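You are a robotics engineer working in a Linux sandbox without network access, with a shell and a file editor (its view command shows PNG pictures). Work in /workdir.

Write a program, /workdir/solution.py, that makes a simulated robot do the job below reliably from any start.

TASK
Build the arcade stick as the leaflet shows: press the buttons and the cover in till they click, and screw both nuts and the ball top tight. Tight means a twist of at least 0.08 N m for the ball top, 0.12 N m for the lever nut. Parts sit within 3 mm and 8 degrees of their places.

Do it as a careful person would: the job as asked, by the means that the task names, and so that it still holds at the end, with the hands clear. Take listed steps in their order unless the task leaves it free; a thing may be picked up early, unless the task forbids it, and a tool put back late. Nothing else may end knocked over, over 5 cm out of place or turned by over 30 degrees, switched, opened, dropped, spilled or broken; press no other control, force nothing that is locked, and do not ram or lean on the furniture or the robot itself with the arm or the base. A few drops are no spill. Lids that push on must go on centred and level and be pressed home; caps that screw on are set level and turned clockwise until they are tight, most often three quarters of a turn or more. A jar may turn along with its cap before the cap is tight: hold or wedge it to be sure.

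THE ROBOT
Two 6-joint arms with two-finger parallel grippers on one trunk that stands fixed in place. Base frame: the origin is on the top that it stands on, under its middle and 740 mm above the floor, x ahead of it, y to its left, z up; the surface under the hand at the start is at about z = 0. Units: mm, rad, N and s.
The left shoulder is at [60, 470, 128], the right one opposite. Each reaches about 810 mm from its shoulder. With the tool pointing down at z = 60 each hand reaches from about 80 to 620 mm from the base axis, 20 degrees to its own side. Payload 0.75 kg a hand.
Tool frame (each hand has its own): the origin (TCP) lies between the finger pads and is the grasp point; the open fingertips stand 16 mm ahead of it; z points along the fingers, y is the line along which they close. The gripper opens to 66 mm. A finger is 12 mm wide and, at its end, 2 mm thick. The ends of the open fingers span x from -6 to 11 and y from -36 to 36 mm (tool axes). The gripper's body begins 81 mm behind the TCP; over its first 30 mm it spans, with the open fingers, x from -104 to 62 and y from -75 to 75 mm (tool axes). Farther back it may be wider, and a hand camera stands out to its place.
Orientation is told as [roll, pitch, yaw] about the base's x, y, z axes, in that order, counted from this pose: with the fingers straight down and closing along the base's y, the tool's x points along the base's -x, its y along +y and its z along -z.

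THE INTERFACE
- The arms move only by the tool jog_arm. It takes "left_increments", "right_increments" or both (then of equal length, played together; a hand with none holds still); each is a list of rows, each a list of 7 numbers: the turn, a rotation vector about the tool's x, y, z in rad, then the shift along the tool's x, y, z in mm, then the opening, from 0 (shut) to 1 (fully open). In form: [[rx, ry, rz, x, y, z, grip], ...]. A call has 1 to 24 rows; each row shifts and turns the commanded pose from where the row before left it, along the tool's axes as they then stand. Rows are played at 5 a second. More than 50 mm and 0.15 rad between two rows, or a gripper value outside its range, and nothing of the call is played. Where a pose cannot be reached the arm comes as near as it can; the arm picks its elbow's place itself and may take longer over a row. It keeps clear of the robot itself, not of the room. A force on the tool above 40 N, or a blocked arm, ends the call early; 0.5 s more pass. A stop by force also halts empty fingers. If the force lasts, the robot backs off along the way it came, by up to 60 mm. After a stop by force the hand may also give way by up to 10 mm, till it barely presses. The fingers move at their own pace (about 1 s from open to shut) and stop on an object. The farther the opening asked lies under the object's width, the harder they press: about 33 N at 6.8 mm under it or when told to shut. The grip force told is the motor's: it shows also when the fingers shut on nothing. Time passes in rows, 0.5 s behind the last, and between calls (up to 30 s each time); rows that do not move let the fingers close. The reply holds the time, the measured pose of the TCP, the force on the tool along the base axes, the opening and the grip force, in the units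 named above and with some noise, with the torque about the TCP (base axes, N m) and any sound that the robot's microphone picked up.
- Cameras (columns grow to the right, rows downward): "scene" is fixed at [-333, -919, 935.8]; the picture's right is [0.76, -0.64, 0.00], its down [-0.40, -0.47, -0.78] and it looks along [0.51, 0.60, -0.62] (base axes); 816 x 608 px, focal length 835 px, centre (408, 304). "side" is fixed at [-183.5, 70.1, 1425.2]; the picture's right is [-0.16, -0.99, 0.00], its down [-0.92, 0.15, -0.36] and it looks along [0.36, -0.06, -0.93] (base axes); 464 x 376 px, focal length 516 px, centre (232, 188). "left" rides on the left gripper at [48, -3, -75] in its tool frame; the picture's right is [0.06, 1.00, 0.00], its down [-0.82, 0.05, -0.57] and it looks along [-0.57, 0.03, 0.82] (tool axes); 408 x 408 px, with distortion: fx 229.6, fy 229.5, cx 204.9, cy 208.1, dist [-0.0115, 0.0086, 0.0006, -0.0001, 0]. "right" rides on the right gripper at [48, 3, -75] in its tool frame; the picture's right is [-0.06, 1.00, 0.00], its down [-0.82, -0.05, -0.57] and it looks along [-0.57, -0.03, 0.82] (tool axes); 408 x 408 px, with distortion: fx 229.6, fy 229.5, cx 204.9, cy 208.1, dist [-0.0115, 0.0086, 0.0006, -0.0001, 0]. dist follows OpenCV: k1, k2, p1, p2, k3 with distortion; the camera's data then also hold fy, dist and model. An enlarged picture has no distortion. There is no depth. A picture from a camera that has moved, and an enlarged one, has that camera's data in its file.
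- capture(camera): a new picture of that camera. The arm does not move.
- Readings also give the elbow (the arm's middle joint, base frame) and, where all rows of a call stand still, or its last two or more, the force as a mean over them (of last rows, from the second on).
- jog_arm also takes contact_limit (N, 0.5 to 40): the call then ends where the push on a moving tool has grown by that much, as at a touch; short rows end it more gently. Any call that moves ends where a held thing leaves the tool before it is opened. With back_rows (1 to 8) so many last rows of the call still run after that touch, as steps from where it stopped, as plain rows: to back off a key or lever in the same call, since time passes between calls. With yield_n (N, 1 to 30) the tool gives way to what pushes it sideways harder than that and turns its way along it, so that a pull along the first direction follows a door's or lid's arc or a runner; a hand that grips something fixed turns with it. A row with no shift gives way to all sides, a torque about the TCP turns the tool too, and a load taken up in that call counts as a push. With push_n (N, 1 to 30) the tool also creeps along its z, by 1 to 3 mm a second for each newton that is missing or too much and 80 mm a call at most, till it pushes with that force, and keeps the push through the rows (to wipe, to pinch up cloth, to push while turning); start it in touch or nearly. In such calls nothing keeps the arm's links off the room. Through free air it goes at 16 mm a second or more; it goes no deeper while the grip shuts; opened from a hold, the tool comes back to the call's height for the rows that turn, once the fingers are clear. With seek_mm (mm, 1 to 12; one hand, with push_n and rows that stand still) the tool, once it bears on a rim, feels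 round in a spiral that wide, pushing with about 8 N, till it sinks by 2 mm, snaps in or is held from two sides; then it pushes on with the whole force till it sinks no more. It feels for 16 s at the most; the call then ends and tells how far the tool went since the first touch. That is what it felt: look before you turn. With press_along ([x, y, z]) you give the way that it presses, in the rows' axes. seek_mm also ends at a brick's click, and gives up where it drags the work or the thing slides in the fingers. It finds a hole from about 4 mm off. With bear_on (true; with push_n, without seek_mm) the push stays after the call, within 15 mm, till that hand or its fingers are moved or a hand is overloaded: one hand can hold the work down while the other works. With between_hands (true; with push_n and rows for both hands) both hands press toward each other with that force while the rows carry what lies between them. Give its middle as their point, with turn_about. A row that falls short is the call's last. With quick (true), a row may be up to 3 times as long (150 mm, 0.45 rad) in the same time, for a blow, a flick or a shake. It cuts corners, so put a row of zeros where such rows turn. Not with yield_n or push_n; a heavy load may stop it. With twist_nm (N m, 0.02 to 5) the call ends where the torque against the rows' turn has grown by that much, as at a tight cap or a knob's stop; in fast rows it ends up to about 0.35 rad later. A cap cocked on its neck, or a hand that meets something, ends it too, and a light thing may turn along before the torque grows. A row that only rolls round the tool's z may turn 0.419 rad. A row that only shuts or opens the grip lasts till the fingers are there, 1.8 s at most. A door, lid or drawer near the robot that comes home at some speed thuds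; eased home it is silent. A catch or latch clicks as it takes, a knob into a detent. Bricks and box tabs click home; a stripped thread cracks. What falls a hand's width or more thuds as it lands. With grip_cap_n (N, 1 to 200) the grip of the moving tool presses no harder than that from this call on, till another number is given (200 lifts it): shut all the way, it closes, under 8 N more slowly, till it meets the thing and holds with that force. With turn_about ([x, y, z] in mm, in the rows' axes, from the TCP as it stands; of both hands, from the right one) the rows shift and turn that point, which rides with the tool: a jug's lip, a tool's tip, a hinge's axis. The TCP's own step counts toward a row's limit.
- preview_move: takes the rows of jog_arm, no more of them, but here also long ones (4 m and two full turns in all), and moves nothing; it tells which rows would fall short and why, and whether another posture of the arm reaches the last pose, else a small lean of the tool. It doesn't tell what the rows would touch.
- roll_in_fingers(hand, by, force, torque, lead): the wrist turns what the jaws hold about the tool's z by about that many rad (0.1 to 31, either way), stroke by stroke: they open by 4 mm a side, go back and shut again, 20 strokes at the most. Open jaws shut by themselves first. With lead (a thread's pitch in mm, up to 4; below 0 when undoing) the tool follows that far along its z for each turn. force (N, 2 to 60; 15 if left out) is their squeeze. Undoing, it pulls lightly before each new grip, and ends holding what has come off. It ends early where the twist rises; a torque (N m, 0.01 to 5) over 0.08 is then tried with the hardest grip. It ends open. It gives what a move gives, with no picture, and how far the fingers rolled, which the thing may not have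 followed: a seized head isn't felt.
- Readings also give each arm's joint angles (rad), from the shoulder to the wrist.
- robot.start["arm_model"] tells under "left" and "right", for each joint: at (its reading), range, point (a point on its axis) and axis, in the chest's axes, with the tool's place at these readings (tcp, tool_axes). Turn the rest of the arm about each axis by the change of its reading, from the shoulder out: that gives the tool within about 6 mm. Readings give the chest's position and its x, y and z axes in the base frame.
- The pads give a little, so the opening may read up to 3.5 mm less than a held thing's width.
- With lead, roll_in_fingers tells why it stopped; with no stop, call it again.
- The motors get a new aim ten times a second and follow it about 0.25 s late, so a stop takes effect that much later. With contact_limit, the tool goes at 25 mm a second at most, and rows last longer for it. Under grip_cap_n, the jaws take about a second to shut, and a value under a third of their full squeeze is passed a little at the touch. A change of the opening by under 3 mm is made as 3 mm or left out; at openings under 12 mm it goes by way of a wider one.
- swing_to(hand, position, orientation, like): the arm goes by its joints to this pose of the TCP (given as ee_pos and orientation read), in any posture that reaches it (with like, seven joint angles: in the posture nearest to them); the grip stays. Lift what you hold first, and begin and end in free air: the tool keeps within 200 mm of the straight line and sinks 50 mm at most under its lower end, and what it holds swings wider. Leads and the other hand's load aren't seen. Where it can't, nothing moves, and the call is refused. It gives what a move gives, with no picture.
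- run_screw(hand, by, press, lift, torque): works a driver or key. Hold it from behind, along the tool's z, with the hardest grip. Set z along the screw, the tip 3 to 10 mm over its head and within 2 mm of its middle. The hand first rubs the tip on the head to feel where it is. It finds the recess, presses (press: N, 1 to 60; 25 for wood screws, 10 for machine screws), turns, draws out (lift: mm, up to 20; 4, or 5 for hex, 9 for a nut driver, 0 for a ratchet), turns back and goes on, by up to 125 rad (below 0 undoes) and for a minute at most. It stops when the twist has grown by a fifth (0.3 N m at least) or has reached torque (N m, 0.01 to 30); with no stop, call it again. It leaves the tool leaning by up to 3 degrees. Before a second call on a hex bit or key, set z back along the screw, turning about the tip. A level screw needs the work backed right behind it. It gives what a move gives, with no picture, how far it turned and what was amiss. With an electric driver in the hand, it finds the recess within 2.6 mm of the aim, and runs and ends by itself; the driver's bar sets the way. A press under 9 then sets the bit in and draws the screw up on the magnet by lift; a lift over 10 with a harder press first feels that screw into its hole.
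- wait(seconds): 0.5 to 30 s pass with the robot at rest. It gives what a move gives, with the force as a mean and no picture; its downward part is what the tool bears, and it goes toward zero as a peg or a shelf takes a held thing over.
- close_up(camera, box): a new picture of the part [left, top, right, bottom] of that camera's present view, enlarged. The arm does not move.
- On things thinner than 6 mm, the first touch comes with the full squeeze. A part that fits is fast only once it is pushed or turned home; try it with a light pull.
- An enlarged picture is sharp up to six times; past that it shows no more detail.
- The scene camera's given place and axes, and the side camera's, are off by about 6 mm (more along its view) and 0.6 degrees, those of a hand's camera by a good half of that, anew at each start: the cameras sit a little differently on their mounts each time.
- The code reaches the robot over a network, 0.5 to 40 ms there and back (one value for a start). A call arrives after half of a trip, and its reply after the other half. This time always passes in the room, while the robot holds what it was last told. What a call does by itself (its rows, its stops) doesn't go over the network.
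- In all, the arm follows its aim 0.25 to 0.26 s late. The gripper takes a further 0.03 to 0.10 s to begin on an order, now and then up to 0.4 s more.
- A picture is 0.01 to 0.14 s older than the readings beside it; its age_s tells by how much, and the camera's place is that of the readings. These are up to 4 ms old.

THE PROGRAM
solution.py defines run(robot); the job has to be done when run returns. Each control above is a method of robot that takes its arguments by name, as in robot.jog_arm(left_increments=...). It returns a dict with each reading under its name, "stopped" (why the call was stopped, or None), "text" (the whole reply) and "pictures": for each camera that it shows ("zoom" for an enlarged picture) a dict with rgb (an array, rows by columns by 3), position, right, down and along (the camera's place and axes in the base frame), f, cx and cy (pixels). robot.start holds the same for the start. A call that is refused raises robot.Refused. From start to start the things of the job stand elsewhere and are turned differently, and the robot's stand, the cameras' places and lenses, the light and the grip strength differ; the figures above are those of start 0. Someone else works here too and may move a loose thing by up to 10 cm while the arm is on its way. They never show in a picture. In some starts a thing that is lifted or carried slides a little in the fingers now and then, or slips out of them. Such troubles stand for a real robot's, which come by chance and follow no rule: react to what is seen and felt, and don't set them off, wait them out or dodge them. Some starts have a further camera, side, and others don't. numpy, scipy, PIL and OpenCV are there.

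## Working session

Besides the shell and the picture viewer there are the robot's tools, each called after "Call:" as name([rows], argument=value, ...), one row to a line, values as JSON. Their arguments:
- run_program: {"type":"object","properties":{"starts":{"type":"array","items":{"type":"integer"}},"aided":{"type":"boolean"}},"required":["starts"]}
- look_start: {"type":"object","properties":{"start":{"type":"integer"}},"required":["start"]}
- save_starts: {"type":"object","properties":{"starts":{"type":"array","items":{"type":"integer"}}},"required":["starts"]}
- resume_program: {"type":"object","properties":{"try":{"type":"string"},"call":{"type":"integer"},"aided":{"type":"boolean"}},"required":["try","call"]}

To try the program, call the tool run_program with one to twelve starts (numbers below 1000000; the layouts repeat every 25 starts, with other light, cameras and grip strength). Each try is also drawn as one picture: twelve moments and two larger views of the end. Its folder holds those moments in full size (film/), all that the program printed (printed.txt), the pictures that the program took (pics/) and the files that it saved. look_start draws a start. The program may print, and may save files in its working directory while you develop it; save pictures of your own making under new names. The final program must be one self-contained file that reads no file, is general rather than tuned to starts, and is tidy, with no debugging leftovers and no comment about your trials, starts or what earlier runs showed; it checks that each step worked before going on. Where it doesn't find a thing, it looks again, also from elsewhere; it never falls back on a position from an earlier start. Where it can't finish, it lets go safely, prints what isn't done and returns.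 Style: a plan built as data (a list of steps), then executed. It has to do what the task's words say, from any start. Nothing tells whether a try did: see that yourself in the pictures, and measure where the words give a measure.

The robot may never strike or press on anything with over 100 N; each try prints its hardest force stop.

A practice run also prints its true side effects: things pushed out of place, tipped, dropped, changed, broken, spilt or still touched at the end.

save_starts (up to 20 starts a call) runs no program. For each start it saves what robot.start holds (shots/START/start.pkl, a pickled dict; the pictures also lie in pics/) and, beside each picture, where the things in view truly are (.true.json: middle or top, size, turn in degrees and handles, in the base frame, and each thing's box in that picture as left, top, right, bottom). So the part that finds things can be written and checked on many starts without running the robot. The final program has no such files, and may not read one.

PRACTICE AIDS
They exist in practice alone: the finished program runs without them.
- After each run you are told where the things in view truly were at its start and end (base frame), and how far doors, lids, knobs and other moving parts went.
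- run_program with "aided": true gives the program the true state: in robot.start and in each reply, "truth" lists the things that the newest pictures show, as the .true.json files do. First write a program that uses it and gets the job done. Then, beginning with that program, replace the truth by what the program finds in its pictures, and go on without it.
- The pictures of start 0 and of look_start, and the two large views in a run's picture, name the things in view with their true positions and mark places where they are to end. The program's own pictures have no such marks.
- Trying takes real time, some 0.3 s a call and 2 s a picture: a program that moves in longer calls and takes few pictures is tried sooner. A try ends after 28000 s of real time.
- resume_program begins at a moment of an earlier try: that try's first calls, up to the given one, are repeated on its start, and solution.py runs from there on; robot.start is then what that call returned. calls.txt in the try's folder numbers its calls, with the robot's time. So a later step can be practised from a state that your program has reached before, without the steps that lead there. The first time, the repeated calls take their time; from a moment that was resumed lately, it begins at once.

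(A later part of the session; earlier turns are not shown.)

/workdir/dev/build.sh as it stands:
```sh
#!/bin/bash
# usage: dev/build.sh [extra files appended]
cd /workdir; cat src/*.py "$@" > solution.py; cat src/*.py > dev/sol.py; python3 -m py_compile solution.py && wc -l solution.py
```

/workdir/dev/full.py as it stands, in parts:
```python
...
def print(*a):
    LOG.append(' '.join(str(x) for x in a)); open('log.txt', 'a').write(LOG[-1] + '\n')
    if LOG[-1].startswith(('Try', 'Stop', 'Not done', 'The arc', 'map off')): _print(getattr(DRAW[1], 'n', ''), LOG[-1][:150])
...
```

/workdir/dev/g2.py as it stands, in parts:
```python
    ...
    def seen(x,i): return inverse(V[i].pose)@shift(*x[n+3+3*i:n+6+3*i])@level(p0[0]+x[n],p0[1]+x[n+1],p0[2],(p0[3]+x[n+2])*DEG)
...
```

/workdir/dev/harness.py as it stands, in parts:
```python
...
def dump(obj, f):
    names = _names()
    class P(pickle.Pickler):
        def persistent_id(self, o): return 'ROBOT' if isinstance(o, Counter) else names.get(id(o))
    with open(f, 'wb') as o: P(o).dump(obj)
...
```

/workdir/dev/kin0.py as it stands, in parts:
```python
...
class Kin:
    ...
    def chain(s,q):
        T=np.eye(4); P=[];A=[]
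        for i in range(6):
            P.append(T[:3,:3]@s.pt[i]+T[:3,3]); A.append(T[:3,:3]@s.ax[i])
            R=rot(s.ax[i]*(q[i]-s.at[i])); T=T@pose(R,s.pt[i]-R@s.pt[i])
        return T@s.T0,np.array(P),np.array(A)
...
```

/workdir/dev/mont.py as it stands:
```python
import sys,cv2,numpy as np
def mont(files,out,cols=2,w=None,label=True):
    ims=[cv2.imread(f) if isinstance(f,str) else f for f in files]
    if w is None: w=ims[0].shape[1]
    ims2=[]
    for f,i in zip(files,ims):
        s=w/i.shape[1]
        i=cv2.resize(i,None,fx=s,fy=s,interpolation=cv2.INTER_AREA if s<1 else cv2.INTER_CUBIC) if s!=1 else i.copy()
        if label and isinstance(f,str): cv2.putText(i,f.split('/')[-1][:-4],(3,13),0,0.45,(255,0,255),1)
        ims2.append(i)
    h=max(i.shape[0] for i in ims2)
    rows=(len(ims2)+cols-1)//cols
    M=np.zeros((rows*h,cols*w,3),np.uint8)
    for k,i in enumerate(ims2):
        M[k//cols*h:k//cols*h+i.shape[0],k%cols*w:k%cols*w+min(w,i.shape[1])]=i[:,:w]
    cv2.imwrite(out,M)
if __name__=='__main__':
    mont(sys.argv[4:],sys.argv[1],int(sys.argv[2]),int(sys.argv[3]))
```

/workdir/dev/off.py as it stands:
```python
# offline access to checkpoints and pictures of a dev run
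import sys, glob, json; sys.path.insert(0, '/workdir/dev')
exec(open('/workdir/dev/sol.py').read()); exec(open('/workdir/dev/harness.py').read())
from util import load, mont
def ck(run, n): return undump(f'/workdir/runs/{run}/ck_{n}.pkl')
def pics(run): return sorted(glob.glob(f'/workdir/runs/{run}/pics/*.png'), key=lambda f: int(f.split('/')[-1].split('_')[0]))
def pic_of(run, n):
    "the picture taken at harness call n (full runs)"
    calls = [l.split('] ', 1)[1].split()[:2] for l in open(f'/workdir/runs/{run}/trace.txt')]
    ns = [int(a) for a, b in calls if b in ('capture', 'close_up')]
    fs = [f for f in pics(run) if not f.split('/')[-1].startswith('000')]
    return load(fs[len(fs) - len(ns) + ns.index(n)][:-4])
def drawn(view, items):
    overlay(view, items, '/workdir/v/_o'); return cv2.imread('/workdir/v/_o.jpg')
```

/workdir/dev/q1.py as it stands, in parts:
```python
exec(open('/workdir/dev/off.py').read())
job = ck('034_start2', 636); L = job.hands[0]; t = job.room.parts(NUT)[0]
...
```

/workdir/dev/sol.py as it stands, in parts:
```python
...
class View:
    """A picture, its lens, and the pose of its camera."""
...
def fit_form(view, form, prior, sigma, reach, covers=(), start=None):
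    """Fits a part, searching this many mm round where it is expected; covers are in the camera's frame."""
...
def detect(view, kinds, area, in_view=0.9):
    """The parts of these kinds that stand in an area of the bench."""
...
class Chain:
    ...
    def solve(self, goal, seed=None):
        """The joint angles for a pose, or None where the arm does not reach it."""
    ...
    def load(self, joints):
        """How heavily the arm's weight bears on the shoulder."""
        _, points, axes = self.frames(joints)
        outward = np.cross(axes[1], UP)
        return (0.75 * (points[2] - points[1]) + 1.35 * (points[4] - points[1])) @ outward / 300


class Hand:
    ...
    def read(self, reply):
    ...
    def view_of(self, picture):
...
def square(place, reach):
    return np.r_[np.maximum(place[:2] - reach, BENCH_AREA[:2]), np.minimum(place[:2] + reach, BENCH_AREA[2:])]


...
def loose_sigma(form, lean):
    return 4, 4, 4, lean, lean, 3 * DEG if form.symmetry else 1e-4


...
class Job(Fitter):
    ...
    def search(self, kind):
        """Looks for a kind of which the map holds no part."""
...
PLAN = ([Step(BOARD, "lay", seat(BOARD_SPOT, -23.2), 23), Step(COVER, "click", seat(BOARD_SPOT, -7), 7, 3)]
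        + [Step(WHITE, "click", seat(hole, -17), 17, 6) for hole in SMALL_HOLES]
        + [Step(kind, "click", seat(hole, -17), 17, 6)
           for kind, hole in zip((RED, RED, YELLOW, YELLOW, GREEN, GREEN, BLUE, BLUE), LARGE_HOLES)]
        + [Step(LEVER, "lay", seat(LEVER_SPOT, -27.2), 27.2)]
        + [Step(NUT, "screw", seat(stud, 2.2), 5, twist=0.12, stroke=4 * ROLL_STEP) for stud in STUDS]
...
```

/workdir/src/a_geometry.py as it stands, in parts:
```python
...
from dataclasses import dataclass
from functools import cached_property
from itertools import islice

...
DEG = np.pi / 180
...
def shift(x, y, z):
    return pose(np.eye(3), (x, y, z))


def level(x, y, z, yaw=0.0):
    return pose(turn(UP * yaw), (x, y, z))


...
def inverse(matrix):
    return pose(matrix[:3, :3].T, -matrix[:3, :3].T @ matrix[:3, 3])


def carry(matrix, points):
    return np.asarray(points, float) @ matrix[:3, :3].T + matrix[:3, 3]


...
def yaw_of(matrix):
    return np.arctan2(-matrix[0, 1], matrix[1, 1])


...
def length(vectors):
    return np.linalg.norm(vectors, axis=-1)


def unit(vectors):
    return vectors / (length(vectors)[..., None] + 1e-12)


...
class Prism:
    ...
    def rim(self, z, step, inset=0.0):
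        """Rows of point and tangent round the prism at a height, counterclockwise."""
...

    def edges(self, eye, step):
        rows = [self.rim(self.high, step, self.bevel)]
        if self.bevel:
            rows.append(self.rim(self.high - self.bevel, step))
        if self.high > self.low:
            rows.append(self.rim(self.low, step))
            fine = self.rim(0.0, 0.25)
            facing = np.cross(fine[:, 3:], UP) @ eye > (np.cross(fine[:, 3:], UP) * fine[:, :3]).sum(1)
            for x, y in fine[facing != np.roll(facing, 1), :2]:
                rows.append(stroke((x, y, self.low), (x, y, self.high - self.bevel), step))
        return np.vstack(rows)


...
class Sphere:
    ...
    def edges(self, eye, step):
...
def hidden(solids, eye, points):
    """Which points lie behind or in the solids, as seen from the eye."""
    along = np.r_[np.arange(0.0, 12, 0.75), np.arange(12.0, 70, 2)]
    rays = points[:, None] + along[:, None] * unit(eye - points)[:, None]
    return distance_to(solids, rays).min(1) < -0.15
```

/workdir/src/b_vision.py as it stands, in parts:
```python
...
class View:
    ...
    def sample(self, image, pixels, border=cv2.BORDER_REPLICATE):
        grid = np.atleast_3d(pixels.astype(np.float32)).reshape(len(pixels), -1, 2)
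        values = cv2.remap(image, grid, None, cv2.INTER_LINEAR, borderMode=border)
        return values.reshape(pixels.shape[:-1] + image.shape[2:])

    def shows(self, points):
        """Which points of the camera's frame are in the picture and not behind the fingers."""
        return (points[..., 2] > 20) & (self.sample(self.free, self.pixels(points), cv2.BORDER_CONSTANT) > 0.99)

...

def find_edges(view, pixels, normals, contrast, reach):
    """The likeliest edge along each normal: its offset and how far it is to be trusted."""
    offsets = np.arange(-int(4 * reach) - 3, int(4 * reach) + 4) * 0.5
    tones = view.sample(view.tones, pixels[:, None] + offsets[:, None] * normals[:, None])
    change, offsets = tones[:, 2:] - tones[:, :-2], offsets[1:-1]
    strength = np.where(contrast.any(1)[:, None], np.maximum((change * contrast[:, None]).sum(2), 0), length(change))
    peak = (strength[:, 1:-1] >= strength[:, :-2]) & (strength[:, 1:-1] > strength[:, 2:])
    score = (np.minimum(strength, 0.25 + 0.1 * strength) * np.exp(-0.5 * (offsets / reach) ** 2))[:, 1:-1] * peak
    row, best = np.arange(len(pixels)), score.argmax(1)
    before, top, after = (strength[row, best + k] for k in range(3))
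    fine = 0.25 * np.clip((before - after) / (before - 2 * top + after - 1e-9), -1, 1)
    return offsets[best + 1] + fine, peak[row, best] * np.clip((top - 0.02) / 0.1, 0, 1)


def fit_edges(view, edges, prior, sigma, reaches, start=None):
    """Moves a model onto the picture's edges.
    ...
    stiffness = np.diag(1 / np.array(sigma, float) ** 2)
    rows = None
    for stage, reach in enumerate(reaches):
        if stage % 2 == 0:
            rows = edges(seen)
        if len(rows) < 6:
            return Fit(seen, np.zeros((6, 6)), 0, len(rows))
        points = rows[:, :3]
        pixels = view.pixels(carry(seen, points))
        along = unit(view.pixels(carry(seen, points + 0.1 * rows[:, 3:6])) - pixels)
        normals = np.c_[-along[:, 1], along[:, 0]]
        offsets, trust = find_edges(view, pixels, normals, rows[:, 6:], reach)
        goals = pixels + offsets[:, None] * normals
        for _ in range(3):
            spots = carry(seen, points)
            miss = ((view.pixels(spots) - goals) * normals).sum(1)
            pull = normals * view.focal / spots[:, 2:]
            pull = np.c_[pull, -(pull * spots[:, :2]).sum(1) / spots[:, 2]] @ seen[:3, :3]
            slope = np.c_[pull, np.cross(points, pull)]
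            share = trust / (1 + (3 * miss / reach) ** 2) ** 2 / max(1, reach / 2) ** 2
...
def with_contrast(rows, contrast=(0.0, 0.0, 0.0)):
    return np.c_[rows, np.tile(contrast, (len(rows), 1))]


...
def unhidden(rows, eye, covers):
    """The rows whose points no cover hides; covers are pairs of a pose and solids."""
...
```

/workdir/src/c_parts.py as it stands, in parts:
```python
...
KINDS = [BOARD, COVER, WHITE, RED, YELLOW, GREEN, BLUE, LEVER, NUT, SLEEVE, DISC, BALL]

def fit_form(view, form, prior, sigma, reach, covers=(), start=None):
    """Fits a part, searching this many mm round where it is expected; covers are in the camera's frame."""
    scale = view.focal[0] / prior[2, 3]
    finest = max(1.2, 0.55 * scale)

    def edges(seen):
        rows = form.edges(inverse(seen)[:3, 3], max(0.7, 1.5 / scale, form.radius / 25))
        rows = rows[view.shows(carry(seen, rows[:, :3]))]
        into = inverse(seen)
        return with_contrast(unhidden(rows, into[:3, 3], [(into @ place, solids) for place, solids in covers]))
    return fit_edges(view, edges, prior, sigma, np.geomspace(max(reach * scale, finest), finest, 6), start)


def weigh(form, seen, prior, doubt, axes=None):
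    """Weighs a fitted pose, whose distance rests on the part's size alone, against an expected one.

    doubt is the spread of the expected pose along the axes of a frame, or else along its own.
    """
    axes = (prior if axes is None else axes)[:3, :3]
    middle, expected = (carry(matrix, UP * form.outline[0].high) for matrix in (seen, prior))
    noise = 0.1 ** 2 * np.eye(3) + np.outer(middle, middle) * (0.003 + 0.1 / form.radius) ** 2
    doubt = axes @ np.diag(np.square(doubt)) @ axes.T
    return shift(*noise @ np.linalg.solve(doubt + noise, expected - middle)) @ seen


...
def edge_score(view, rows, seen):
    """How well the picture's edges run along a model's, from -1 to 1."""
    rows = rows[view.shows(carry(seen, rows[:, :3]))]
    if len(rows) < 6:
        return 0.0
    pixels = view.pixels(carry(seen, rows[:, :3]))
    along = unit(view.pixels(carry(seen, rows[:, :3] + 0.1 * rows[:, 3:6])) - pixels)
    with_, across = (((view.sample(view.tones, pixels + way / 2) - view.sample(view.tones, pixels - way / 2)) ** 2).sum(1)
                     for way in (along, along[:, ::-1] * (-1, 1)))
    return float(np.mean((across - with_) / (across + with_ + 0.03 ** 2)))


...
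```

View /workdir/v/m.jpg

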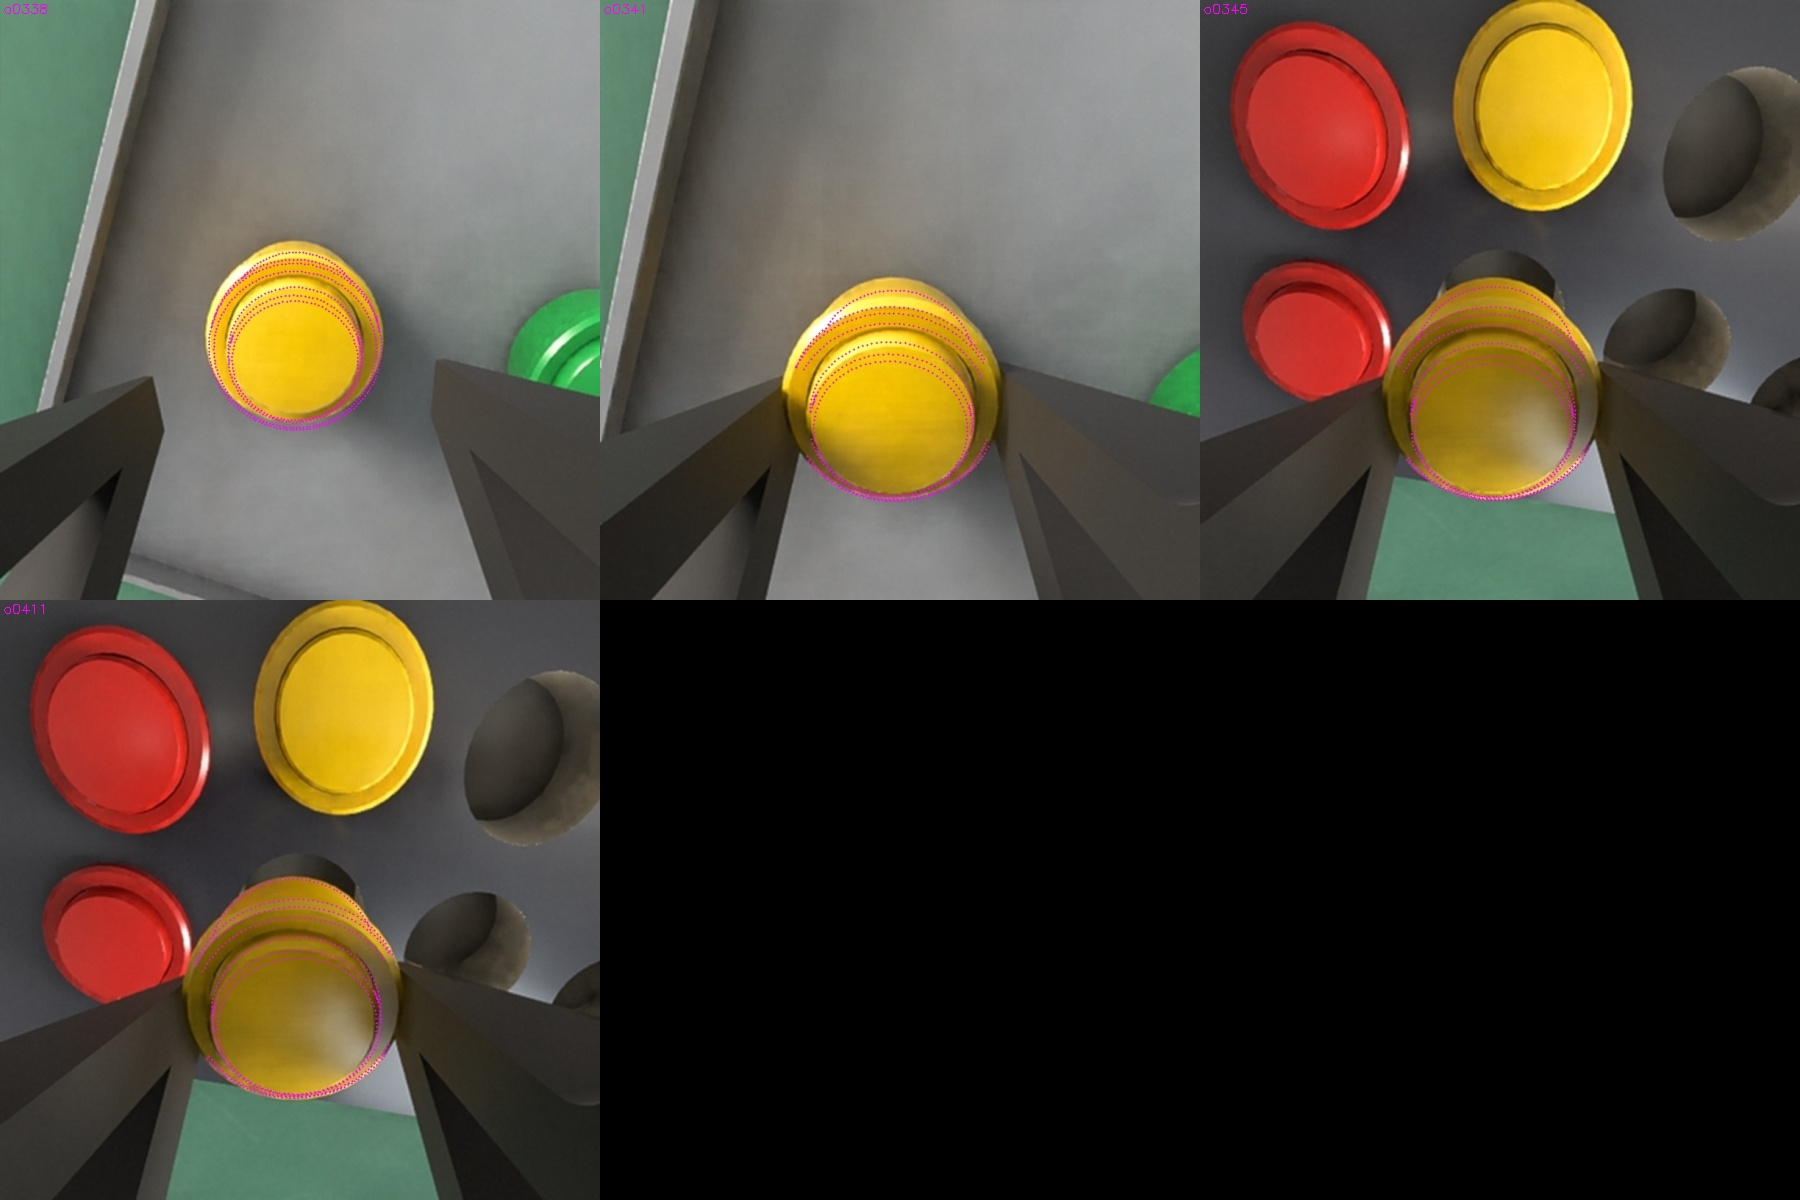

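```bash
cd /workdir; python3 - <<'E'
import re, collections
T=collections.defaultdict(lambda:[0,0,0,0]); gap=0
for l in open('runs/034_start2/trace.txt'):
    m=re.match(r'\[([\d.]+)\+([\d.]+)s c=(\S+)\] (\d+) (\w+)',l)
    r=re.search(r'rows=(\d+)',l)
    t=T[m[5]]; t[0]+=1; t[1]+=float(m[2]); t[2]+=float(m[1]); t[3]+=int(r[1]) if r else 0
for k,v in T.items(): print(k,v)
E
cat dev/util.py | head -60
```

```text
capture [137, 71.70000000000009, 3.700000000000001, 0]
swing_to [6, 7.699999999999999, 6.2, 0]
jog_arm [564, 1676.2999999999993, 100.70000000000002, 4456]
close_up [127, 58.29999999999992, 7.299999999999999, 0]
import cv2,json,numpy as np,sys,pickle
sys.path.insert(0,'/workdir/dev')
from mont import mont
def load(f):
    p=json.load(open(f+'.json')); p={k:(np.array(v) if isinstance(v,list) else v) for k,v in p.items()}
    p['rgb']=cv2.imread(f+'.png')[:,:,::-1].copy(); return p
def save(f,rgb): cv2.imwrite(f,np.ascontiguousarray(np.clip(rgb,0,255).astype(np.uint8)[:,:,::-1]) if rgb.ndim==3 else rgb)
def unpack(d):
    import sol
    v=sol.View(dict(rgb=d['rgb'],f=d['focal'][0],fy=d['focal'][1],cx=d['centre'][0]+.5,cy=d['centre'][1]+.5,dist=d['dist'],right=[1,0,0],down=[0,1,0],along=[0,0,1],position=[0,0,0]))
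    v.pose=d['pose']; v.free=d['free'].astype(np.float32); v.joints=d['joints']; return v
def truth(s):
    import glob
    T={}
    for f in glob.glob(f'/workdir/shots/{s%25}/pics/*.true.json')+glob.glob(f'/workdir/shots/{s%25+25}/pics/*.true.json'):
        for t in json.load(open(f))['things']: T[(t['name'],*t['centre'][:2])]=t
    return list(T.values())
```

```bash
cd /workdir; cat > dev/q2.py <<'E'
exec(open('/workdir/dev/off.py').read())
import re, time
run='034_start2'
job=ck(run,83)
rng=np.random.default_rng(0)
kind=None; cases=[]
for l in open(f'runs/{run}/log.txt'):
    m=re.match(r'== step (\d+)',l)
    if m: kind=PLAN[int(m[1])].kind
    m=re.match(r'(\d+)\s+grasp (\w+)',l)
    if m: side=m[2]
    m=re.match(r'(\d+)\s+found \[(.*?)\]',l)
    if m: n0=int(m[1]); place=np.array(m[2].split(),float); cases+=[(n0,side,kind,place),(n0+2,side,kind,place)]
out=[]
for n,side,kind,place in cases:
    h=job.hands[side=='right']; h.width=66 if (n,side,kind,place)[0]==n and cases.index([c for c in cases if c[0]==n][0])%2==0 else kind.form.grip_width+12
    p=pic_of(run,n); h.joints=h.chain.solve(View(p).told@inverse(h.told_mount))
    v=h.view_of(p)
    ts=[t for t in detect(v,[kind],square(place,70),.5) if length(t.place-place)<15]
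    if not ts: print(n,kind.name,'none'); continue
    t=ts[0]; prior=inverse(v.pose)@level(*t.place[:2],place[2],yaw_of(t.pose))
    out.append((n,kind.name,p,v.pose,v.free,prior))
    t0=time.time()
    fs=[fit_form(v,kind.form,prior,loose_sigma(kind.form,.4*DEG),1.5,start=shift(x,y,0)@prior) for x,y in [(0,0),(0,1.5),(0,-1.5),(0,3),(0,-3),(1.5,0),(-1.5,0)]]
    b=max(fs,key=lambda f:f.matched)
    print(n,kind.name,round(t.score,2),' '.join(f'{f.share:.2f}/{length((f.seen-b.seen)[:3,3]):.1f}' for f in fs),f'{(time.time()-t0)/7:.3f}s')
pickle.dump(out,open('v/meas.pkl','wb'))
E
python3 dev/q2.py
```

```text
85 encoder board 0.89 0.74/0.0 0.73/0.0 0.73/0.0 0.47/2.6 0.47/2.3 0.74/0.0 0.41/1.7 0.033s
87 encoder board 0.9 0.85/0.0 0.85/0.0 0.84/0.0 0.65/2.8 0.57/3.0 0.51/1.5 0.67/2.8 0.034s
122 cover 0.97 0.47/0.0 0.44/0.7 0.47/0.8 0.35/1.7 0.43/1.3 0.35/1.0 0.33/1.0 0.023s
124 cover 0.9 0.50/0.0 0.50/0.0 0.48/0.9 0.38/2.6 0.47/0.9 0.50/0.0 0.46/0.6 0.023s
154 white button 0.76 0.61/0.0 0.62/0.0 0.35/0.6 0.21/4.5 0.23/3.6 0.60/0.0 0.54/0.5 0.037s
156 white button 0.73 0.65/0.0 0.65/0.0 0.27/1.6 0.22/2.3 0.19/2.5 0.65/0.0 0.66/0.0 0.037s
185 white button 0.77 0.61/0.0 0.61/0.0 0.58/0.2 0.17/3.2 0.28/4.7 0.61/0.0 0.62/0.0 0.039s
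187 white button 0.64 0.57/0.0 0.56/0.0 0.23/2.8 0.19/2.3 0.21/2.7 0.57/0.0 0.57/0.0 0.038s
217 white button 0.79 0.59/0.0 0.60/0.0 0.60/0.1 0.21/3.5 0.24/5.3 0.60/0.0 0.60/0.1 0.036s
219 white button 0.73 0.66/0.0 0.64/0.0 0.30/1.1 0.24/2.2 0.23/2.3 0.66/0.0 0.65/0.0 0.039s
244 red button 0.88 0.58/1.3 0.37/1.2 0.59/0.0 0.31/2.9 0.30/2.3 0.51/3.7 0.54/2.0 0.044s
246 red button 0.86 0.70/0.0 0.30/2.3 0.33/1.3 0.34/2.2 0.27/2.3 0.68/0.6 0.69/0.7 0.047s
275 red button 0.85 0.56/0.2 0.56/0.4 0.41/1.2 0.31/2.2 0.35/2.9 0.57/0.0 0.50/0.9 0.043s
277 red button 0.83 0.64/0.0 0.37/1.4 0.40/2.2 0.36/2.9 0.36/2.4 0.63/0.0 0.64/0.3 0.052s
303 yellow button 0.86 0.56/3.2 0.50/1.2 0.48/1.2 0.33/3.0 0.35/2.3 0.47/1.4 0.56/0.0 0.043s
305 yellow button 0.89 0.70/0.0 0.37/1.1 0.48/0.6 0.37/3.3 0.37/2.3 0.54/2.0 0.67/1.3 0.047s
336 yellow button 0.86 0.54/0.0 0.52/1.9 0.45/3.1 0.40/2.9 0.31/4.5 0.41/2.5 0.48/0.7 0.045s
338 yellow button 0.78 0.34/2.4 0.36/2.9 0.59/0.0 0.27/4.8 0.44/1.0 0.31/3.6 0.32/2.1 0.048s
430 green button 0.88 0.56/1.7 0.27/3.4 0.58/0.0 0.28/2.8 0.31/2.3 0.55/1.6 0.56/1.7 0.044s
432 green button 0.87 0.64/0.1 0.35/2.1 0.40/2.7 0.32/2.6 0.24/2.6 0.66/0.0 0.65/0.1 0.045s
458 green button 0.84 0.55/0.0 0.30/1.6 0.53/1.2 0.31/2.5 0.27/2.8 0.55/0.5 0.52/1.1 0.046s
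460 green button 0.86 0.73/0.0 0.44/1.3 0.41/3.7 0.34/2.1 0.24/2.4 0.71/0.1 0.70/0.2 0.044s
491 blue button 0.86 0.66/0.0 0.57/0.7 0.34/3.6 0.27/4.8 0.30/4.1 0.65/0.0 0.63/0.1 0.040s
493 blue button 0.86 0.71/0.0 0.28/2.5 0.38/3.5 0.34/2.4 0.27/2.5 0.70/0.0 0.71/0.0 0.042s
519 blue button 0.86 0.60/0.3 0.60/0.5 0.60/0.0 0.30/2.6 0.29/2.5 0.60/0.4 0.58/0.4 0.044s
521 blue button 0.85 0.72/0.0 0.31/2.5 0.44/1.3 0.34/2.5 0.30/2.5 0.69/0.1 0.71/0.0 0.046s
551 lever unit 0.74 0.77/0.0 0.76/0.0 0.76/0.0 0.71/0.3 0.52/1.6 0.76/0.0 0.76/0.0 0.034s
553 lever unit 0.74 0.80/0.0 0.80/0.0 0.80/0.0 0.53/5.5 0.55/1.6 0.53/1.2 0.80/0.0 0.035s
573 nut 0.86 0.52/0.1 0.49/1.3 0.52/1.0 0.34/5.7 0.32/8.8 0.49/1.4 0.53/0.0 0.024s
575 nut 0.82 0.61/0.0 0.56/2.0 0.59/0.3 0.28/4.2 0.40/8.2 0.60/0.7 0.60/0.7 0.025s
639 nut 0.84 0.48/2.1 0.49/0.0 0.40/0.7 0.46/8.4 0.32/7.7 0.40/4.4 0.40/5.0 0.024s
641 nut 0.82 0.62/0.4 0.64/0.0 0.48/4.5 0.48/8.4 0.39/4.6 0.62/1.9 0.55/1.3 0.025s
649 nut 0.86 0.46/6.2 0.43/7.3 0.29/6.3 0.52/0.0 0.28/4.3 0.36/2.4 0.40/5.0 0.024s
651 nut 0.82 0.63/0.7 0.61/0.8 0.47/3.4 0.49/7.1 0.39/3.9 0.63/0.0 0.54/0.7 0.023s
658 nut 0.87 0.49/5.7 0.48/7.3 0.47/6.4 0.51/0.0 0.27/3.5 0.43/3.3 0.39/3.6 0.023s
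660 nut 0.81 0.64/0.0 0.62/0.3 0.44/1.9 0.48/7.4 0.45/4.0 0.63/0.8 0.58/1.4 0.023s
723 sleeve 0.88 0.63/0.0 0.40/4.6 0.52/4.0 0.34/4.0 0.46/8.0 0.48/7.2 0.30/10.2 0.017s
725 sleeve 0.89 0.68/0.0 0.67/4.7 0.57/1.5 0.45/8.2 0.53/4.8 0.43/6.8 0.50/4.5 0.017s
749 dust disc 0.76 0.81/0.0 0.81/0.0 0.81/0.0 0.29/1.5 0.35/2.1 0.81/0.0 0.80/0.0 0.025s
751 dust disc 0.74 0.82/0.0 0.82/0.0 0.82/0.0 0.31/6.2 0.35/9.4 0.82/0.0 0.82/0.0 0.029s
777 ball top 0.73 0.97/0.0 0.96/0.1 0.95/0.1 0.23/4.3 0.96/0.1 0.95/0.0 0.96/0.1 0.010s
779 ball top 0.73 0.96/0.0 0.96/0.0 0.97/0.0 0.25/2.9 0.23/4.7 0.96/0.0 0.96/0.0 0.010s
```

```bash
cd /workdir; python3 - <<'E'
import re
p='src/a_geometry.py'; s=open(p).read()
s=s.replace("from functools import cached_property\n","from functools import cached_property, lru_cache\n"); open(p,'w').write(s)
p='src/c_parts.py'; s=open(p).read()
s=s.replace('''    def edges(self, eye, step):
        rows = np.vstack([shape.edges(eye, step) for shape in self.solids + self.marks])
        return rows[~hidden(self.solids, eye, rows[:, :3])]
''','''    def edges(self, eye, step):
        return visible_edges(self, tuple(5 * np.round(eye / 5)), round(step, 1))


@lru_cache(256)
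def visible_edges(form, eye, step):
    rows = np.vstack([shape.edges(np.array(eye), step) for shape in form.solids + form.marks])
    return rows[~hidden(form.solids, np.array(eye), rows[:, :3])]
''')
s=s.replace('''def weigh(form''','''def search_form(view, form, prior, sigma, span, covers=()):
    """Fits a part from starts up and down the picture, where its rims are easily taken for one another."""
    fits = [fit_form(view, form, prior, sigma, 1.2, covers, shift(0, y, 0) @ prior) for y in np.arange(-span, span + 0.1, 0.75)]
    return max(fits, key=lambda fit: fit.share - 0.015 * length((fit.seen - prior)[:3, 3]))


def weigh(form''')
open(p,'w').write(s)
E
dev/build.sh; cat > dev/q3.py <<'E'
exec(open('/workdir/dev/off.py').read())
import time
rng=np.random.default_rng(0)
for n,name,p,vp,free,prior in pickle.load(open('v/meas.pkl','rb')):
    v=View(p); v.pose=vp; v.free=free; form=[k for k in KINDS if k.name==name][0].form
    t0=time.time(); P=[]; S=[]
    for i in range(8):
        pr=prior@shift(*rng.uniform(-1,1,3)*(1.7,1.7,1))
        f=search_form(v,form,pr,loose_sigma(form,.4*DEG),3)
        P.append((vp@weigh(form,f.seen,pr,(5,5,1.2)))[:3,3]); S.append(f.share)
    P=np.array(P)
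    print(n,name,np.round(length((P-np.median(P,0))[:,:2]),1),np.round(S,2),f'{(time.time()-t0)/8:.2f}')
E
python3 dev/q3.py
```

```text
1825 solution.py
85 encoder board [0.1 2.2 0.  1.9 0.1 0.  0.1 0. ] [0.73 0.49 0.73 0.46 0.73 0.73 0.73 0.73] 0.12
87 encoder board [0.2 1.2 0.1 0.  0.1 0.  0.  0.1] [0.86 0.57 0.86 0.86 0.86 0.85 0.85 0.85] 0.11
122 cover [1.1 1.1 1.8 0.9 0.3 0.3 1.1 0.3] [0.33 0.35 0.42 0.44 0.48 0.48 0.34 0.47] 0.09
124 cover [0.6 0.  0.7 0.  0.9 0.8 0.6 0. ] [0.4  0.52 0.49 0.57 0.47 0.47 0.4  0.56] 0.09
154 white button [0.2 0.1 0.1 0.2 0.1 0.2 0.2 0.1] [0.61 0.62 0.62 0.62 0.6  0.61 0.62 0.6 ] 0.14
156 white button [0.2 0.1 0.1 0.  0.  0.1 0.1 0.1] [0.65 0.65 0.66 0.66 0.65 0.66 0.65 0.65] 0.16
185 white button [0.2 0.  0.2 0.  0.  0.1 0.  0.1] [0.62 0.62 0.62 0.62 0.61 0.62 0.61 0.62] 0.15
187 white button [0.  0.1 0.1 0.1 0.1 0.1 0.  0. ] [0.56 0.56 0.56 0.56 0.56 0.56 0.56 0.56] 0.16
217 white button [0.1 0.1 0.1 0.1 0.1 0.1 0.2 0.1] [0.6  0.61 0.61 0.6  0.6  0.59 0.6  0.6 ] 0.15
219 white button [0.1 0.2 0.1 0.2 0.  0.  0.2 0.1] [0.66 0.65 0.66 0.66 0.66 0.65 0.66 0.65] 0.15
244 red button [0.7 0.2 0.1 0.4 0.3 0.4 0.3 0.5] [0.42 0.58 0.59 0.58 0.59 0.49 0.58 0.45] 0.15
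246 red button [0.1 0.2 0.2 0.1 0.1 0.  0.  0. ] [0.73 0.72 0.71 0.7  0.69 0.68 0.68 0.7 ] 0.17
275 red button [0.  0.2 0.1 0.3 0.3 0.2 0.3 0.1] [0.57 0.52 0.56 0.49 0.54 0.58 0.59 0.54] 0.15
277 red button [0.1 0.  0.1 0.1 0.1 0.  0.1 1.1] [0.63 0.65 0.63 0.64 0.68 0.67 0.63 0.38] 0.16
303 yellow button [0.1 0.8 0.1 0.7 1.5 0.2 0.7 0.4] [0.61 0.55 0.59 0.57 0.39 0.61 0.56 0.58] 0.15
305 yellow button [0.1 0.4 0.3 0.1 0.1 0.3 0.1 0.8] [0.71 0.55 0.64 0.71 0.7  0.62 0.69 0.43] 0.17
336 yellow button [0.4 0.9 0.3 0.6 1.1 0.3 0.2 0.9] [0.51 0.45 0.53 0.53 0.39 0.56 0.55 0.45] 0.15
338 yellow button [0.4 0.6 0.9 0.6 0.8 0.1 1.1 0.7] [0.45 0.39 0.47 0.65 0.64 0.44 0.48 0.66] 0.16
430 green button [0.1 0.1 0.  1.1 0.  0.1 0.1 0. ] [0.56 0.56 0.56 0.38 0.55 0.56 0.55 0.55] 0.13
432 green button [0.  0.1 0.2 0.  0.  0.  0.4 0. ] [0.64 0.65 0.64 0.64 0.65 0.64 0.55 0.67] 0.18
458 green button [0.1 0.1 0.1 0.  0.1 0.1 0.3 0.2] [0.57 0.56 0.57 0.55 0.58 0.57 0.56 0.56] 0.17
460 green button [0.2 0.1 0.1 0.1 0.  0.  0.  0.1] [0.6  0.71 0.71 0.69 0.72 0.72 0.71 0.69] 0.17
491 blue button [0.1 0.1 0.  0.1 0.2 0.1 0.  0.2] [0.64 0.65 0.64 0.65 0.5  0.64 0.65 0.49] 0.16
493 blue button [0.1 0.  0.1 0.  0.1 0.2 0.  0. ] [0.7  0.69 0.71 0.69 0.7  0.56 0.7  0.7 ] 0.17
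519 blue button [0.  0.1 0.  0.1 0.  0.1 0.  0.9] [0.63 0.63 0.61 0.6  0.62 0.59 0.61 0.39] 0.17
521 blue button [0.  0.  0.1 0.1 0.  0.1 0.  0. ] [0.7  0.72 0.72 0.72 0.72 0.71 0.7  0.71] 0.18
551 lever unit [0. 0. 0. 0. 0. 0. 0. 0.] [0.76 0.76 0.77 0.77 0.77 0.76 0.76 0.76] 0.11
553 lever unit [0.  0.  1.7 0.9 0.  0.  0.  0. ] [0.81 0.79 0.55 0.59 0.8  0.81 0.82 0.81] 0.11
573 nut [0.2 0.6 0.4 0.3 0.4 0.5 0.5 0.4] [0.49 0.49 0.49 0.54 0.47 0.5  0.49 0.5 ] 0.10
575 nut [0.2 0.4 0.1 0.4 0.1 0.1 0.1 0.3] [0.64 0.61 0.63 0.64 0.64 0.64 0.64 0.63] 0.09
639 nut [0.7 0.6 0.6 0.7 1.  0.7 0.7 0.6] [0.49 0.49 0.5  0.49 0.48 0.49 0.49 0.48] 0.08
641 nut [0.4 0.3 0.2 0.3 0.6 0.2 0.3 0.3] [0.59 0.61 0.64 0.58 0.63 0.64 0.6  0.6 ] 0.09
649 nut [0.1 0.  0.1 0.9 0.7 1.  0.1 1.1] [0.47 0.53 0.52 0.4  0.46 0.45 0.51 0.45] 0.08
651 nut [0.3 0.3 0.2 0.4 0.5 0.2 0.4 0. ] [0.64 0.56 0.62 0.6  0.59 0.63 0.65 0.65] 0.09
658 nut [0.8 0.9 0.9 0.4 0.2 0.6 0.6 0.3] [0.47 0.48 0.46 0.45 0.52 0.52 0.47 0.5 ] 0.08
660 nut [0.2 0.2 0.2 0.4 0.2 0.2 0.3 0.2] [0.63 0.57 0.62 0.56 0.59 0.64 0.57 0.63] 0.09
723 sleeve [0.8 0.4 1.7 0.3 0.8 0.4 0.8 0.5] [0.48 0.54 0.55 0.64 0.49 0.64 0.47 0.64] 0.10
725 sleeve [0.6 0.2 0.7 0.1 0.2 0.2 0.2 1.8] [0.49 0.69 0.51 0.69 0.68 0.75 0.67 0.37] 0.11
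749 dust disc [0.  0.  0.1 0.  0.1 0.1 0.  0.2] [0.81 0.82 0.82 0.82 0.82 0.82 0.82 0.81] 0.11
751 dust disc [0.  0.  0.1 0.  0.  0.1 0.1 0. ] [0.82 0.82 0.82 0.82 0.82 0.82 0.82 0.82] 0.12
777 ball top [0.  0.  0.  0.2 0.  0.1 0.1 0.2] [0.96 0.98 0.97 0.96 0.98 0.97 0.97 0.96] 0.07
779 ball top [0.1 0.1 0.  0.1 0.2 0.1 0.  0.1] [0.96 0.96 0.96 0.97 0.96 0.96 0.97 0.97] 0.08
```

```bash
cd /workdir; python3 - <<'E'
p='src/c_parts.py'; s=open(p).read()
a=s.index('def fit_form('); b=s.index('def weigh(form')
s=s[:a]+'''def showing_edges(view, form, seen, covers):
    """The edges of a part that the picture can show; covers are in the camera's frame."""
    into = inverse(seen)
    rows = form.edges(into[:3, 3], max(0.7, 1.5 * seen[2, 3] / view.focal[0], form.radius / 25))
    rows = rows[view.shows(carry(seen, rows[:, :3]))]
    return with_contrast(unhidden(rows, into[:3, 3], [(into @ place, solids) for place, solids in covers]))


def fit_form(view, form, prior, sigma, reach, covers=(), start=None):
    """Fits a part, searching this many mm round where it is expected."""
    scale = view.focal[0] / prior[2, 3]
    finest = max(1.2, 0.55 * scale)
    return fit_edges(view, lambda seen: showing_edges(view, form, seen, covers), prior, sigma,
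                     np.geomspace(max(reach * scale, finest), finest, 6), start)


def search_form(view, form, prior, sigma, span, covers=(), start=None):
    """Fits a part from each shift, up to a span, that lays its rims on edges: they are easily taken for one another."""
    start = prior if start is None else start
    pixels, normals = edge_pixels(view, showing_edges(view, form, start, covers), start)
    shifts = np.dstack(np.meshgrid(*[np.linspace(-span, span, int(span / 0.15) + 1)] * 2))
    moved = (pixels + shifts[:, :, None] * view.focal / start[2, 3]).reshape(shifts.size // 2, -1, 2)
    change = length(view.sample(view.tones, moved + normals / 2) - view.sample(view.tones, moved - normals / 2))
    score = np.float32(change / (change + 0.05)).sum(1).reshape(shifts.shape[:2])
    peaks = score == cv2.dilate(score, np.ones((3, 3)))
    starts = [start] + [shift(x, y, 0) @ start for x, y in shifts[peaks][np.argsort(-score[peaks])[:4]]]
    fits = [fit_form(view, form, prior, sigma, 0.9, covers, start) for start in starts]
    return max(fits, key=lambda fit: fit.share - 0.015 * length((fit.seen - prior)[:3, 3]))


'''+s[b:]
s=s.replace('''    pixels = view.pixels(carry(seen, rows[:, :3]))
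    along = unit(view.pixels(carry(seen, rows[:, :3] + 0.1 * rows[:, 3:6])) - pixels)
    with_, across = (((view.sample(view.tones, pixels + way / 2) - view.sample(view.tones, pixels - way / 2)) ** 2).sum(1)
                     for way in (along, along[:, ::-1] * (-1, 1)))
''','''    pixels, normals = edge_pixels(view, rows, seen)
    across, with_ = (((view.sample(view.tones, pixels + way / 2) - view.sample(view.tones, pixels - way / 2)) ** 2).sum(1)
                     for way in (normals, normals[:, ::-1] * (-1, 1)))
''')
open(p,'w').write(s)
p='src/b_vision.py'; s=open(p).read()
s=s.replace('''        pixels = view.pixels(carry(seen, points))
        along = unit(view.pixels(carry(seen, points + 0.1 * rows[:, 3:6])) - pixels)
        normals = np.c_[-along[:, 1], along[:, 0]]
''','''        pixels, normals = edge_pixels(view, rows, seen)
''')
s=s.replace('''def find_edges(''','''def edge_pixels(view, rows, seen):
    """Where rows of point and tangent show, with the normals of their edges in the picture."""
    pixels = view.pixels(carry(seen, rows[:, :3]))
    along = unit(view.pixels(carry(seen, rows[:, :3] + 0.1 * rows[:, 3:6])) - pixels)
    return pixels, along[:, ::-1] * (-1, 1)


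def find_edges(''')
open(p,'w').write(s)
E
dev/build.sh; python3 dev/q3.py
```

```text
1840 solution.py
85 encoder board [0.1 0.1 0.  0.1 0.  0.  0.1 0. ] [0.73 0.73 0.73 0.71 0.72 0.72 0.73 0.71] 0.06
87 encoder board [0.1 0.  0.1 0.  0.1 0.  0.  0. ] [0.86 0.86 0.85 0.85 0.84 0.85 0.85 0.85] 0.06
122 cover [0.2 0.  0.7 0.  0.  0.  0.7 0.5] [0.43 0.47 0.48 0.47 0.47 0.47 0.47 0.42] 0.04
124 cover [0.  0.  0.  0.  0.  0.  0.1 0.7] [0.5  0.51 0.5  0.5  0.51 0.51 0.5  0.46] 0.06
154 white button [0.2 0.1 0.1 0.2 0.1 0.1 0.2 0.1] [0.61 0.61 0.61 0.61 0.61 0.62 0.62 0.62] 0.08
156 white button [0.2 0.1 0.1 0.  0.  0.1 0.  0.1] [0.66 0.66 0.66 0.66 0.66 0.65 0.65 0.65] 0.09
185 white button [0.2 0.  0.2 0.  0.  0.1 0.  0. ] [0.61 0.62 0.62 0.62 0.62 0.62 0.62 0.61] 0.08
187 white button [0.  0.1 0.1 0.1 0.1 0.1 0.  0. ] [0.56 0.56 0.56 0.56 0.56 0.56 0.56 0.56] 0.09
217 white button [0.1 0.1 0.1 0.1 0.1 0.1 0.2 0.1] [0.6  0.59 0.6  0.6  0.6  0.61 0.6  0.6 ] 0.08
219 white button [0.1 0.2 0.1 0.2 0.  0.  0.2 0.1] [0.66 0.66 0.65 0.65 0.66 0.66 0.66 0.66] 0.09
244 red button [0.2 0.1 0.  0.  0.1 0.  0.2 0.3] [0.58 0.59 0.58 0.58 0.58 0.59 0.59 0.58] 0.09
246 red button [0.1 0.2 0.2 0.1 0.1 0.  0.  0. ] [0.7  0.7  0.66 0.69 0.7  0.69 0.69 0.69] 0.09
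275 red button [0.  0.  0.1 0.1 0.2 0.2 0.2 0. ] [0.57 0.58 0.56 0.56 0.55 0.58 0.56 0.55] 0.09
277 red button [0.1 0.  0.1 0.1 0.1 0.  0.  0.2] [0.63 0.64 0.64 0.62 0.63 0.63 0.63 0.64] 0.11
303 yellow button [0.3 0.1 0.  0.  0.1 0.  0.  0.3] [0.58 0.58 0.6  0.61 0.6  0.61 0.61 0.58] 0.06
305 yellow button [0.  0.1 0.2 0.  0.1 0.  0.1 0.2] [0.7  0.69 0.7  0.7  0.7  0.7  0.69 0.64] 0.08
336 yellow button [0.1 0.2 0.2 0.1 0.3 0.3 0.4 0.2] [0.56 0.5  0.57 0.55 0.51 0.53 0.54 0.56] 0.08
338 yellow button [0.2 0.3 0.4 0.  0.1 0.1 0.1 0.1] [0.63 0.6  0.6  0.65 0.65 0.64 0.62 0.64] 0.10
430 green button [0.  0.2 0.  0.  0.2 0.2 0.3 0. ] [0.56 0.55 0.56 0.55 0.57 0.56 0.57 0.56] 0.09
432 green button [0.1 0.1 0.2 0.  0.  0.  0.2 0. ] [0.66 0.66 0.65 0.64 0.65 0.64 0.64 0.66] 0.08
458 green button [0.1 0.2 0.2 0.  0.2 0.1 0.  0. ] [0.56 0.56 0.56 0.55 0.55 0.56 0.52 0.53] 0.09
460 green button [0.1 0.1 0.  0.1 0.1 0.  0.1 0.1] [0.7  0.7  0.73 0.71 0.71 0.7  0.7  0.71] 0.09
491 blue button [0.2 0.1 0.  0.1 0.  0.1 0.  0. ] [0.64 0.64 0.64 0.65 0.65 0.64 0.63 0.65] 0.09
493 blue button [0.1 0.  0.1 0.  0.1 0.1 0.  0. ] [0.71 0.7  0.7  0.7  0.71 0.71 0.7  0.7 ] 0.09
519 blue button [0.  0.  0.1 0.1 0.1 0.  0.  0.1] [0.6  0.61 0.59 0.61 0.6  0.61 0.61 0.59] 0.08
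521 blue button [0.  0.  0.2 0.1 0.  0.1 0.  0. ] [0.72 0.71 0.72 0.71 0.73 0.72 0.71 0.72] 0.09
551 lever unit [0. 0. 0. 0. 0. 0. 0. 0.] [0.75 0.77 0.77 0.77 0.76 0.77 0.77 0.77] 0.06
553 lever unit [0. 0. 0. 0. 0. 0. 0. 0.] [0.81 0.81 0.81 0.8  0.8  0.78 0.82 0.81] 0.06
573 nut [0.4 0.3 0.3 0.3 0.4 0.4 0.2 0.3] [0.52 0.51 0.51 0.52 0.48 0.48 0.52 0.52] 0.05
575 nut [0.2 0.2 0.1 0.3 0.2 0.1 0.2 0.2] [0.62 0.63 0.61 0.62 0.63 0.65 0.57 0.64] 0.04
639 nut [0.1 0.1 0.8 0.  0.4 0.  0.1 0. ] [0.47 0.49 0.47 0.48 0.48 0.48 0.49 0.48] 0.05
641 nut [0.1 0.5 0.1 0.  0.1 0.4 0.3 0.1] [0.61 0.61 0.63 0.63 0.63 0.64 0.58 0.64] 0.06
649 nut [0.  0.3 0.  0.3 0.  0.2 1.1 0.1] [0.45 0.47 0.45 0.45 0.44 0.43 0.45 0.45] 0.04
651 nut [0.  0.  0.4 0.  0.  0.1 0.3 0.2] [0.64 0.63 0.62 0.63 0.61 0.64 0.64 0.61] 0.04
658 nut [0.  0.1 0.2 0.  0.3 0.1 0.1 0.1] [0.49 0.49 0.49 0.49 0.49 0.49 0.5  0.48] 0.04
660 nut [0.  0.3 0.1 0.2 0.3 0.  0.1 0.1] [0.61 0.61 0.57 0.62 0.63 0.62 0.61 0.63] 0.05
723 sleeve [0.1 0.1 0.2 2.1 0.1 0.8 0.1 0.1] [0.49 0.51 0.51 0.55 0.51 0.64 0.5  0.54] 0.03
725 sleeve [0.  0.4 0.3 0.1 0.2 0.1 0.2 0. ] [0.67 0.65 0.67 0.7  0.66 0.66 0.7  0.67] 0.03
749 dust disc [0.  0.  0.1 0.  0.1 0.1 0.  0.2] [0.81 0.82 0.81 0.82 0.82 0.81 0.81 0.81] 0.07
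751 dust disc [0.  0.  0.1 0.  0.  0.1 0.1 0. ] [0.82 0.82 0.82 0.82 0.82 0.82 0.82 0.82] 0.07
777 ball top [0.  0.  0.  0.2 0.  0.1 0.1 0.2] [0.96 0.94 0.97 0.97 0.97 0.98 0.95 0.97] 0.02
779 ball top [0.1 0.1 0.  0.1 0.1 0.1 0.  0.1] [0.96 0.95 0.96 0.96 0.96 0.96 0.95 0.96] 0.04
```

```bash
cd /workdir; cat > dev/q4.py <<'E'
exec(open('/workdir/dev/off.py').read())
run='034_start2'; job=ck(run,636); ims=[]
for n,side in ((639,0),(641,0),(658,0),(660,0),(336,1),(122,0)):
    h=job.hands[side]; p=pic_of(run,n); h.joints=h.chain.solve(View(p).told@inverse(h.told_mount)); v=h.view_of(p)
    items=[]
    for place,solids in job.room.trays:
        seen=inverse(v.pose)@place
        rows=np.vstack([s.rim(s.high,2) for s in solids[1:]]+[s.rim(4,4) for s in solids[1:]])
        items.append((rows[carry(seen,rows[:,:3])[:,2]>30],seen))
    cv2.imwrite(f'v/t{n}.jpg',drawn(v,items))
E
python3 dev/q4.py; cd v; python3 ../dev/mont.py m.jpg 3 600 t639.jpg t641.jpg t658.jpg t660.jpg t336.jpg t122.jpg; cd ..; awk '/== step 15/,/== step 16/' runs/034_start2/log.txt | cut -c1-130 | head -24
```

```text
== step 15 nut
636   grasp left [322.68 472.71   0.  ] 25.7 32 0.0 True
639     raw [-0.07 -0.06  2.28] 129 267
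639   found [323.66 471.87   0.59] [322.68 472.71   0.  ] 0.84
641     raw [-0.52 -0.06  1.97] 168 267
Trying again: the fingers do not get round the nut
647   grasp left [323.64 471.86   1.38] 13.52 32 0.0 True
649     raw [-0.02  0.01  2.6 ] 127 267
649   found [323.8  471.71   0.66] [323.64 471.86   1.38] 0.85
651     raw [-0.04  0.33  0.33] 168 267
Trying again: the left hand stopped in row 1 (left hand): the force on the tool passed its limit at 40 N (the readings are from af
655   grasp left [323.85 472.04   0.8 ] 15.21 32 0.0 True
658     raw [-0.03 -0.01  2.43] 128 267
658   found [323.81 471.78   0.62] [323.85 472.04   0.8 ] 0.87
660     raw [-0.05  0.34  0.57] 161 267
665   width 17.5 [-0.71 -0.16 -0.86] [-1.2, 1.5, 2.9]
666     tipped  [ 0.54  0.04 -0.87] [-0.17 -0.98 -0.  ] 138 149
666     in hand [-0.3   0.07  0.73] [ 0.   -0.01  0.  ] 133 149 w 17.5
666   held [ 2.51  0.09 19.89]
670     tipped  [ 0.87  0.11 -1.03] [ 0.65 -1.7  -0.  ] 125 150
670     in hand [-0.52  0.    0.85] [ 0.   -0.01 -0.  ] 123 150 w 17.5
670   held [ 2.42  0.05 19.98]
671     case [0.15 1.08 0.46] [-0.01 -0.03 -0.14] 244 381
673     case [0.09 0.07 0.47] [-0.02 -0.09  0.01] 168 268
```

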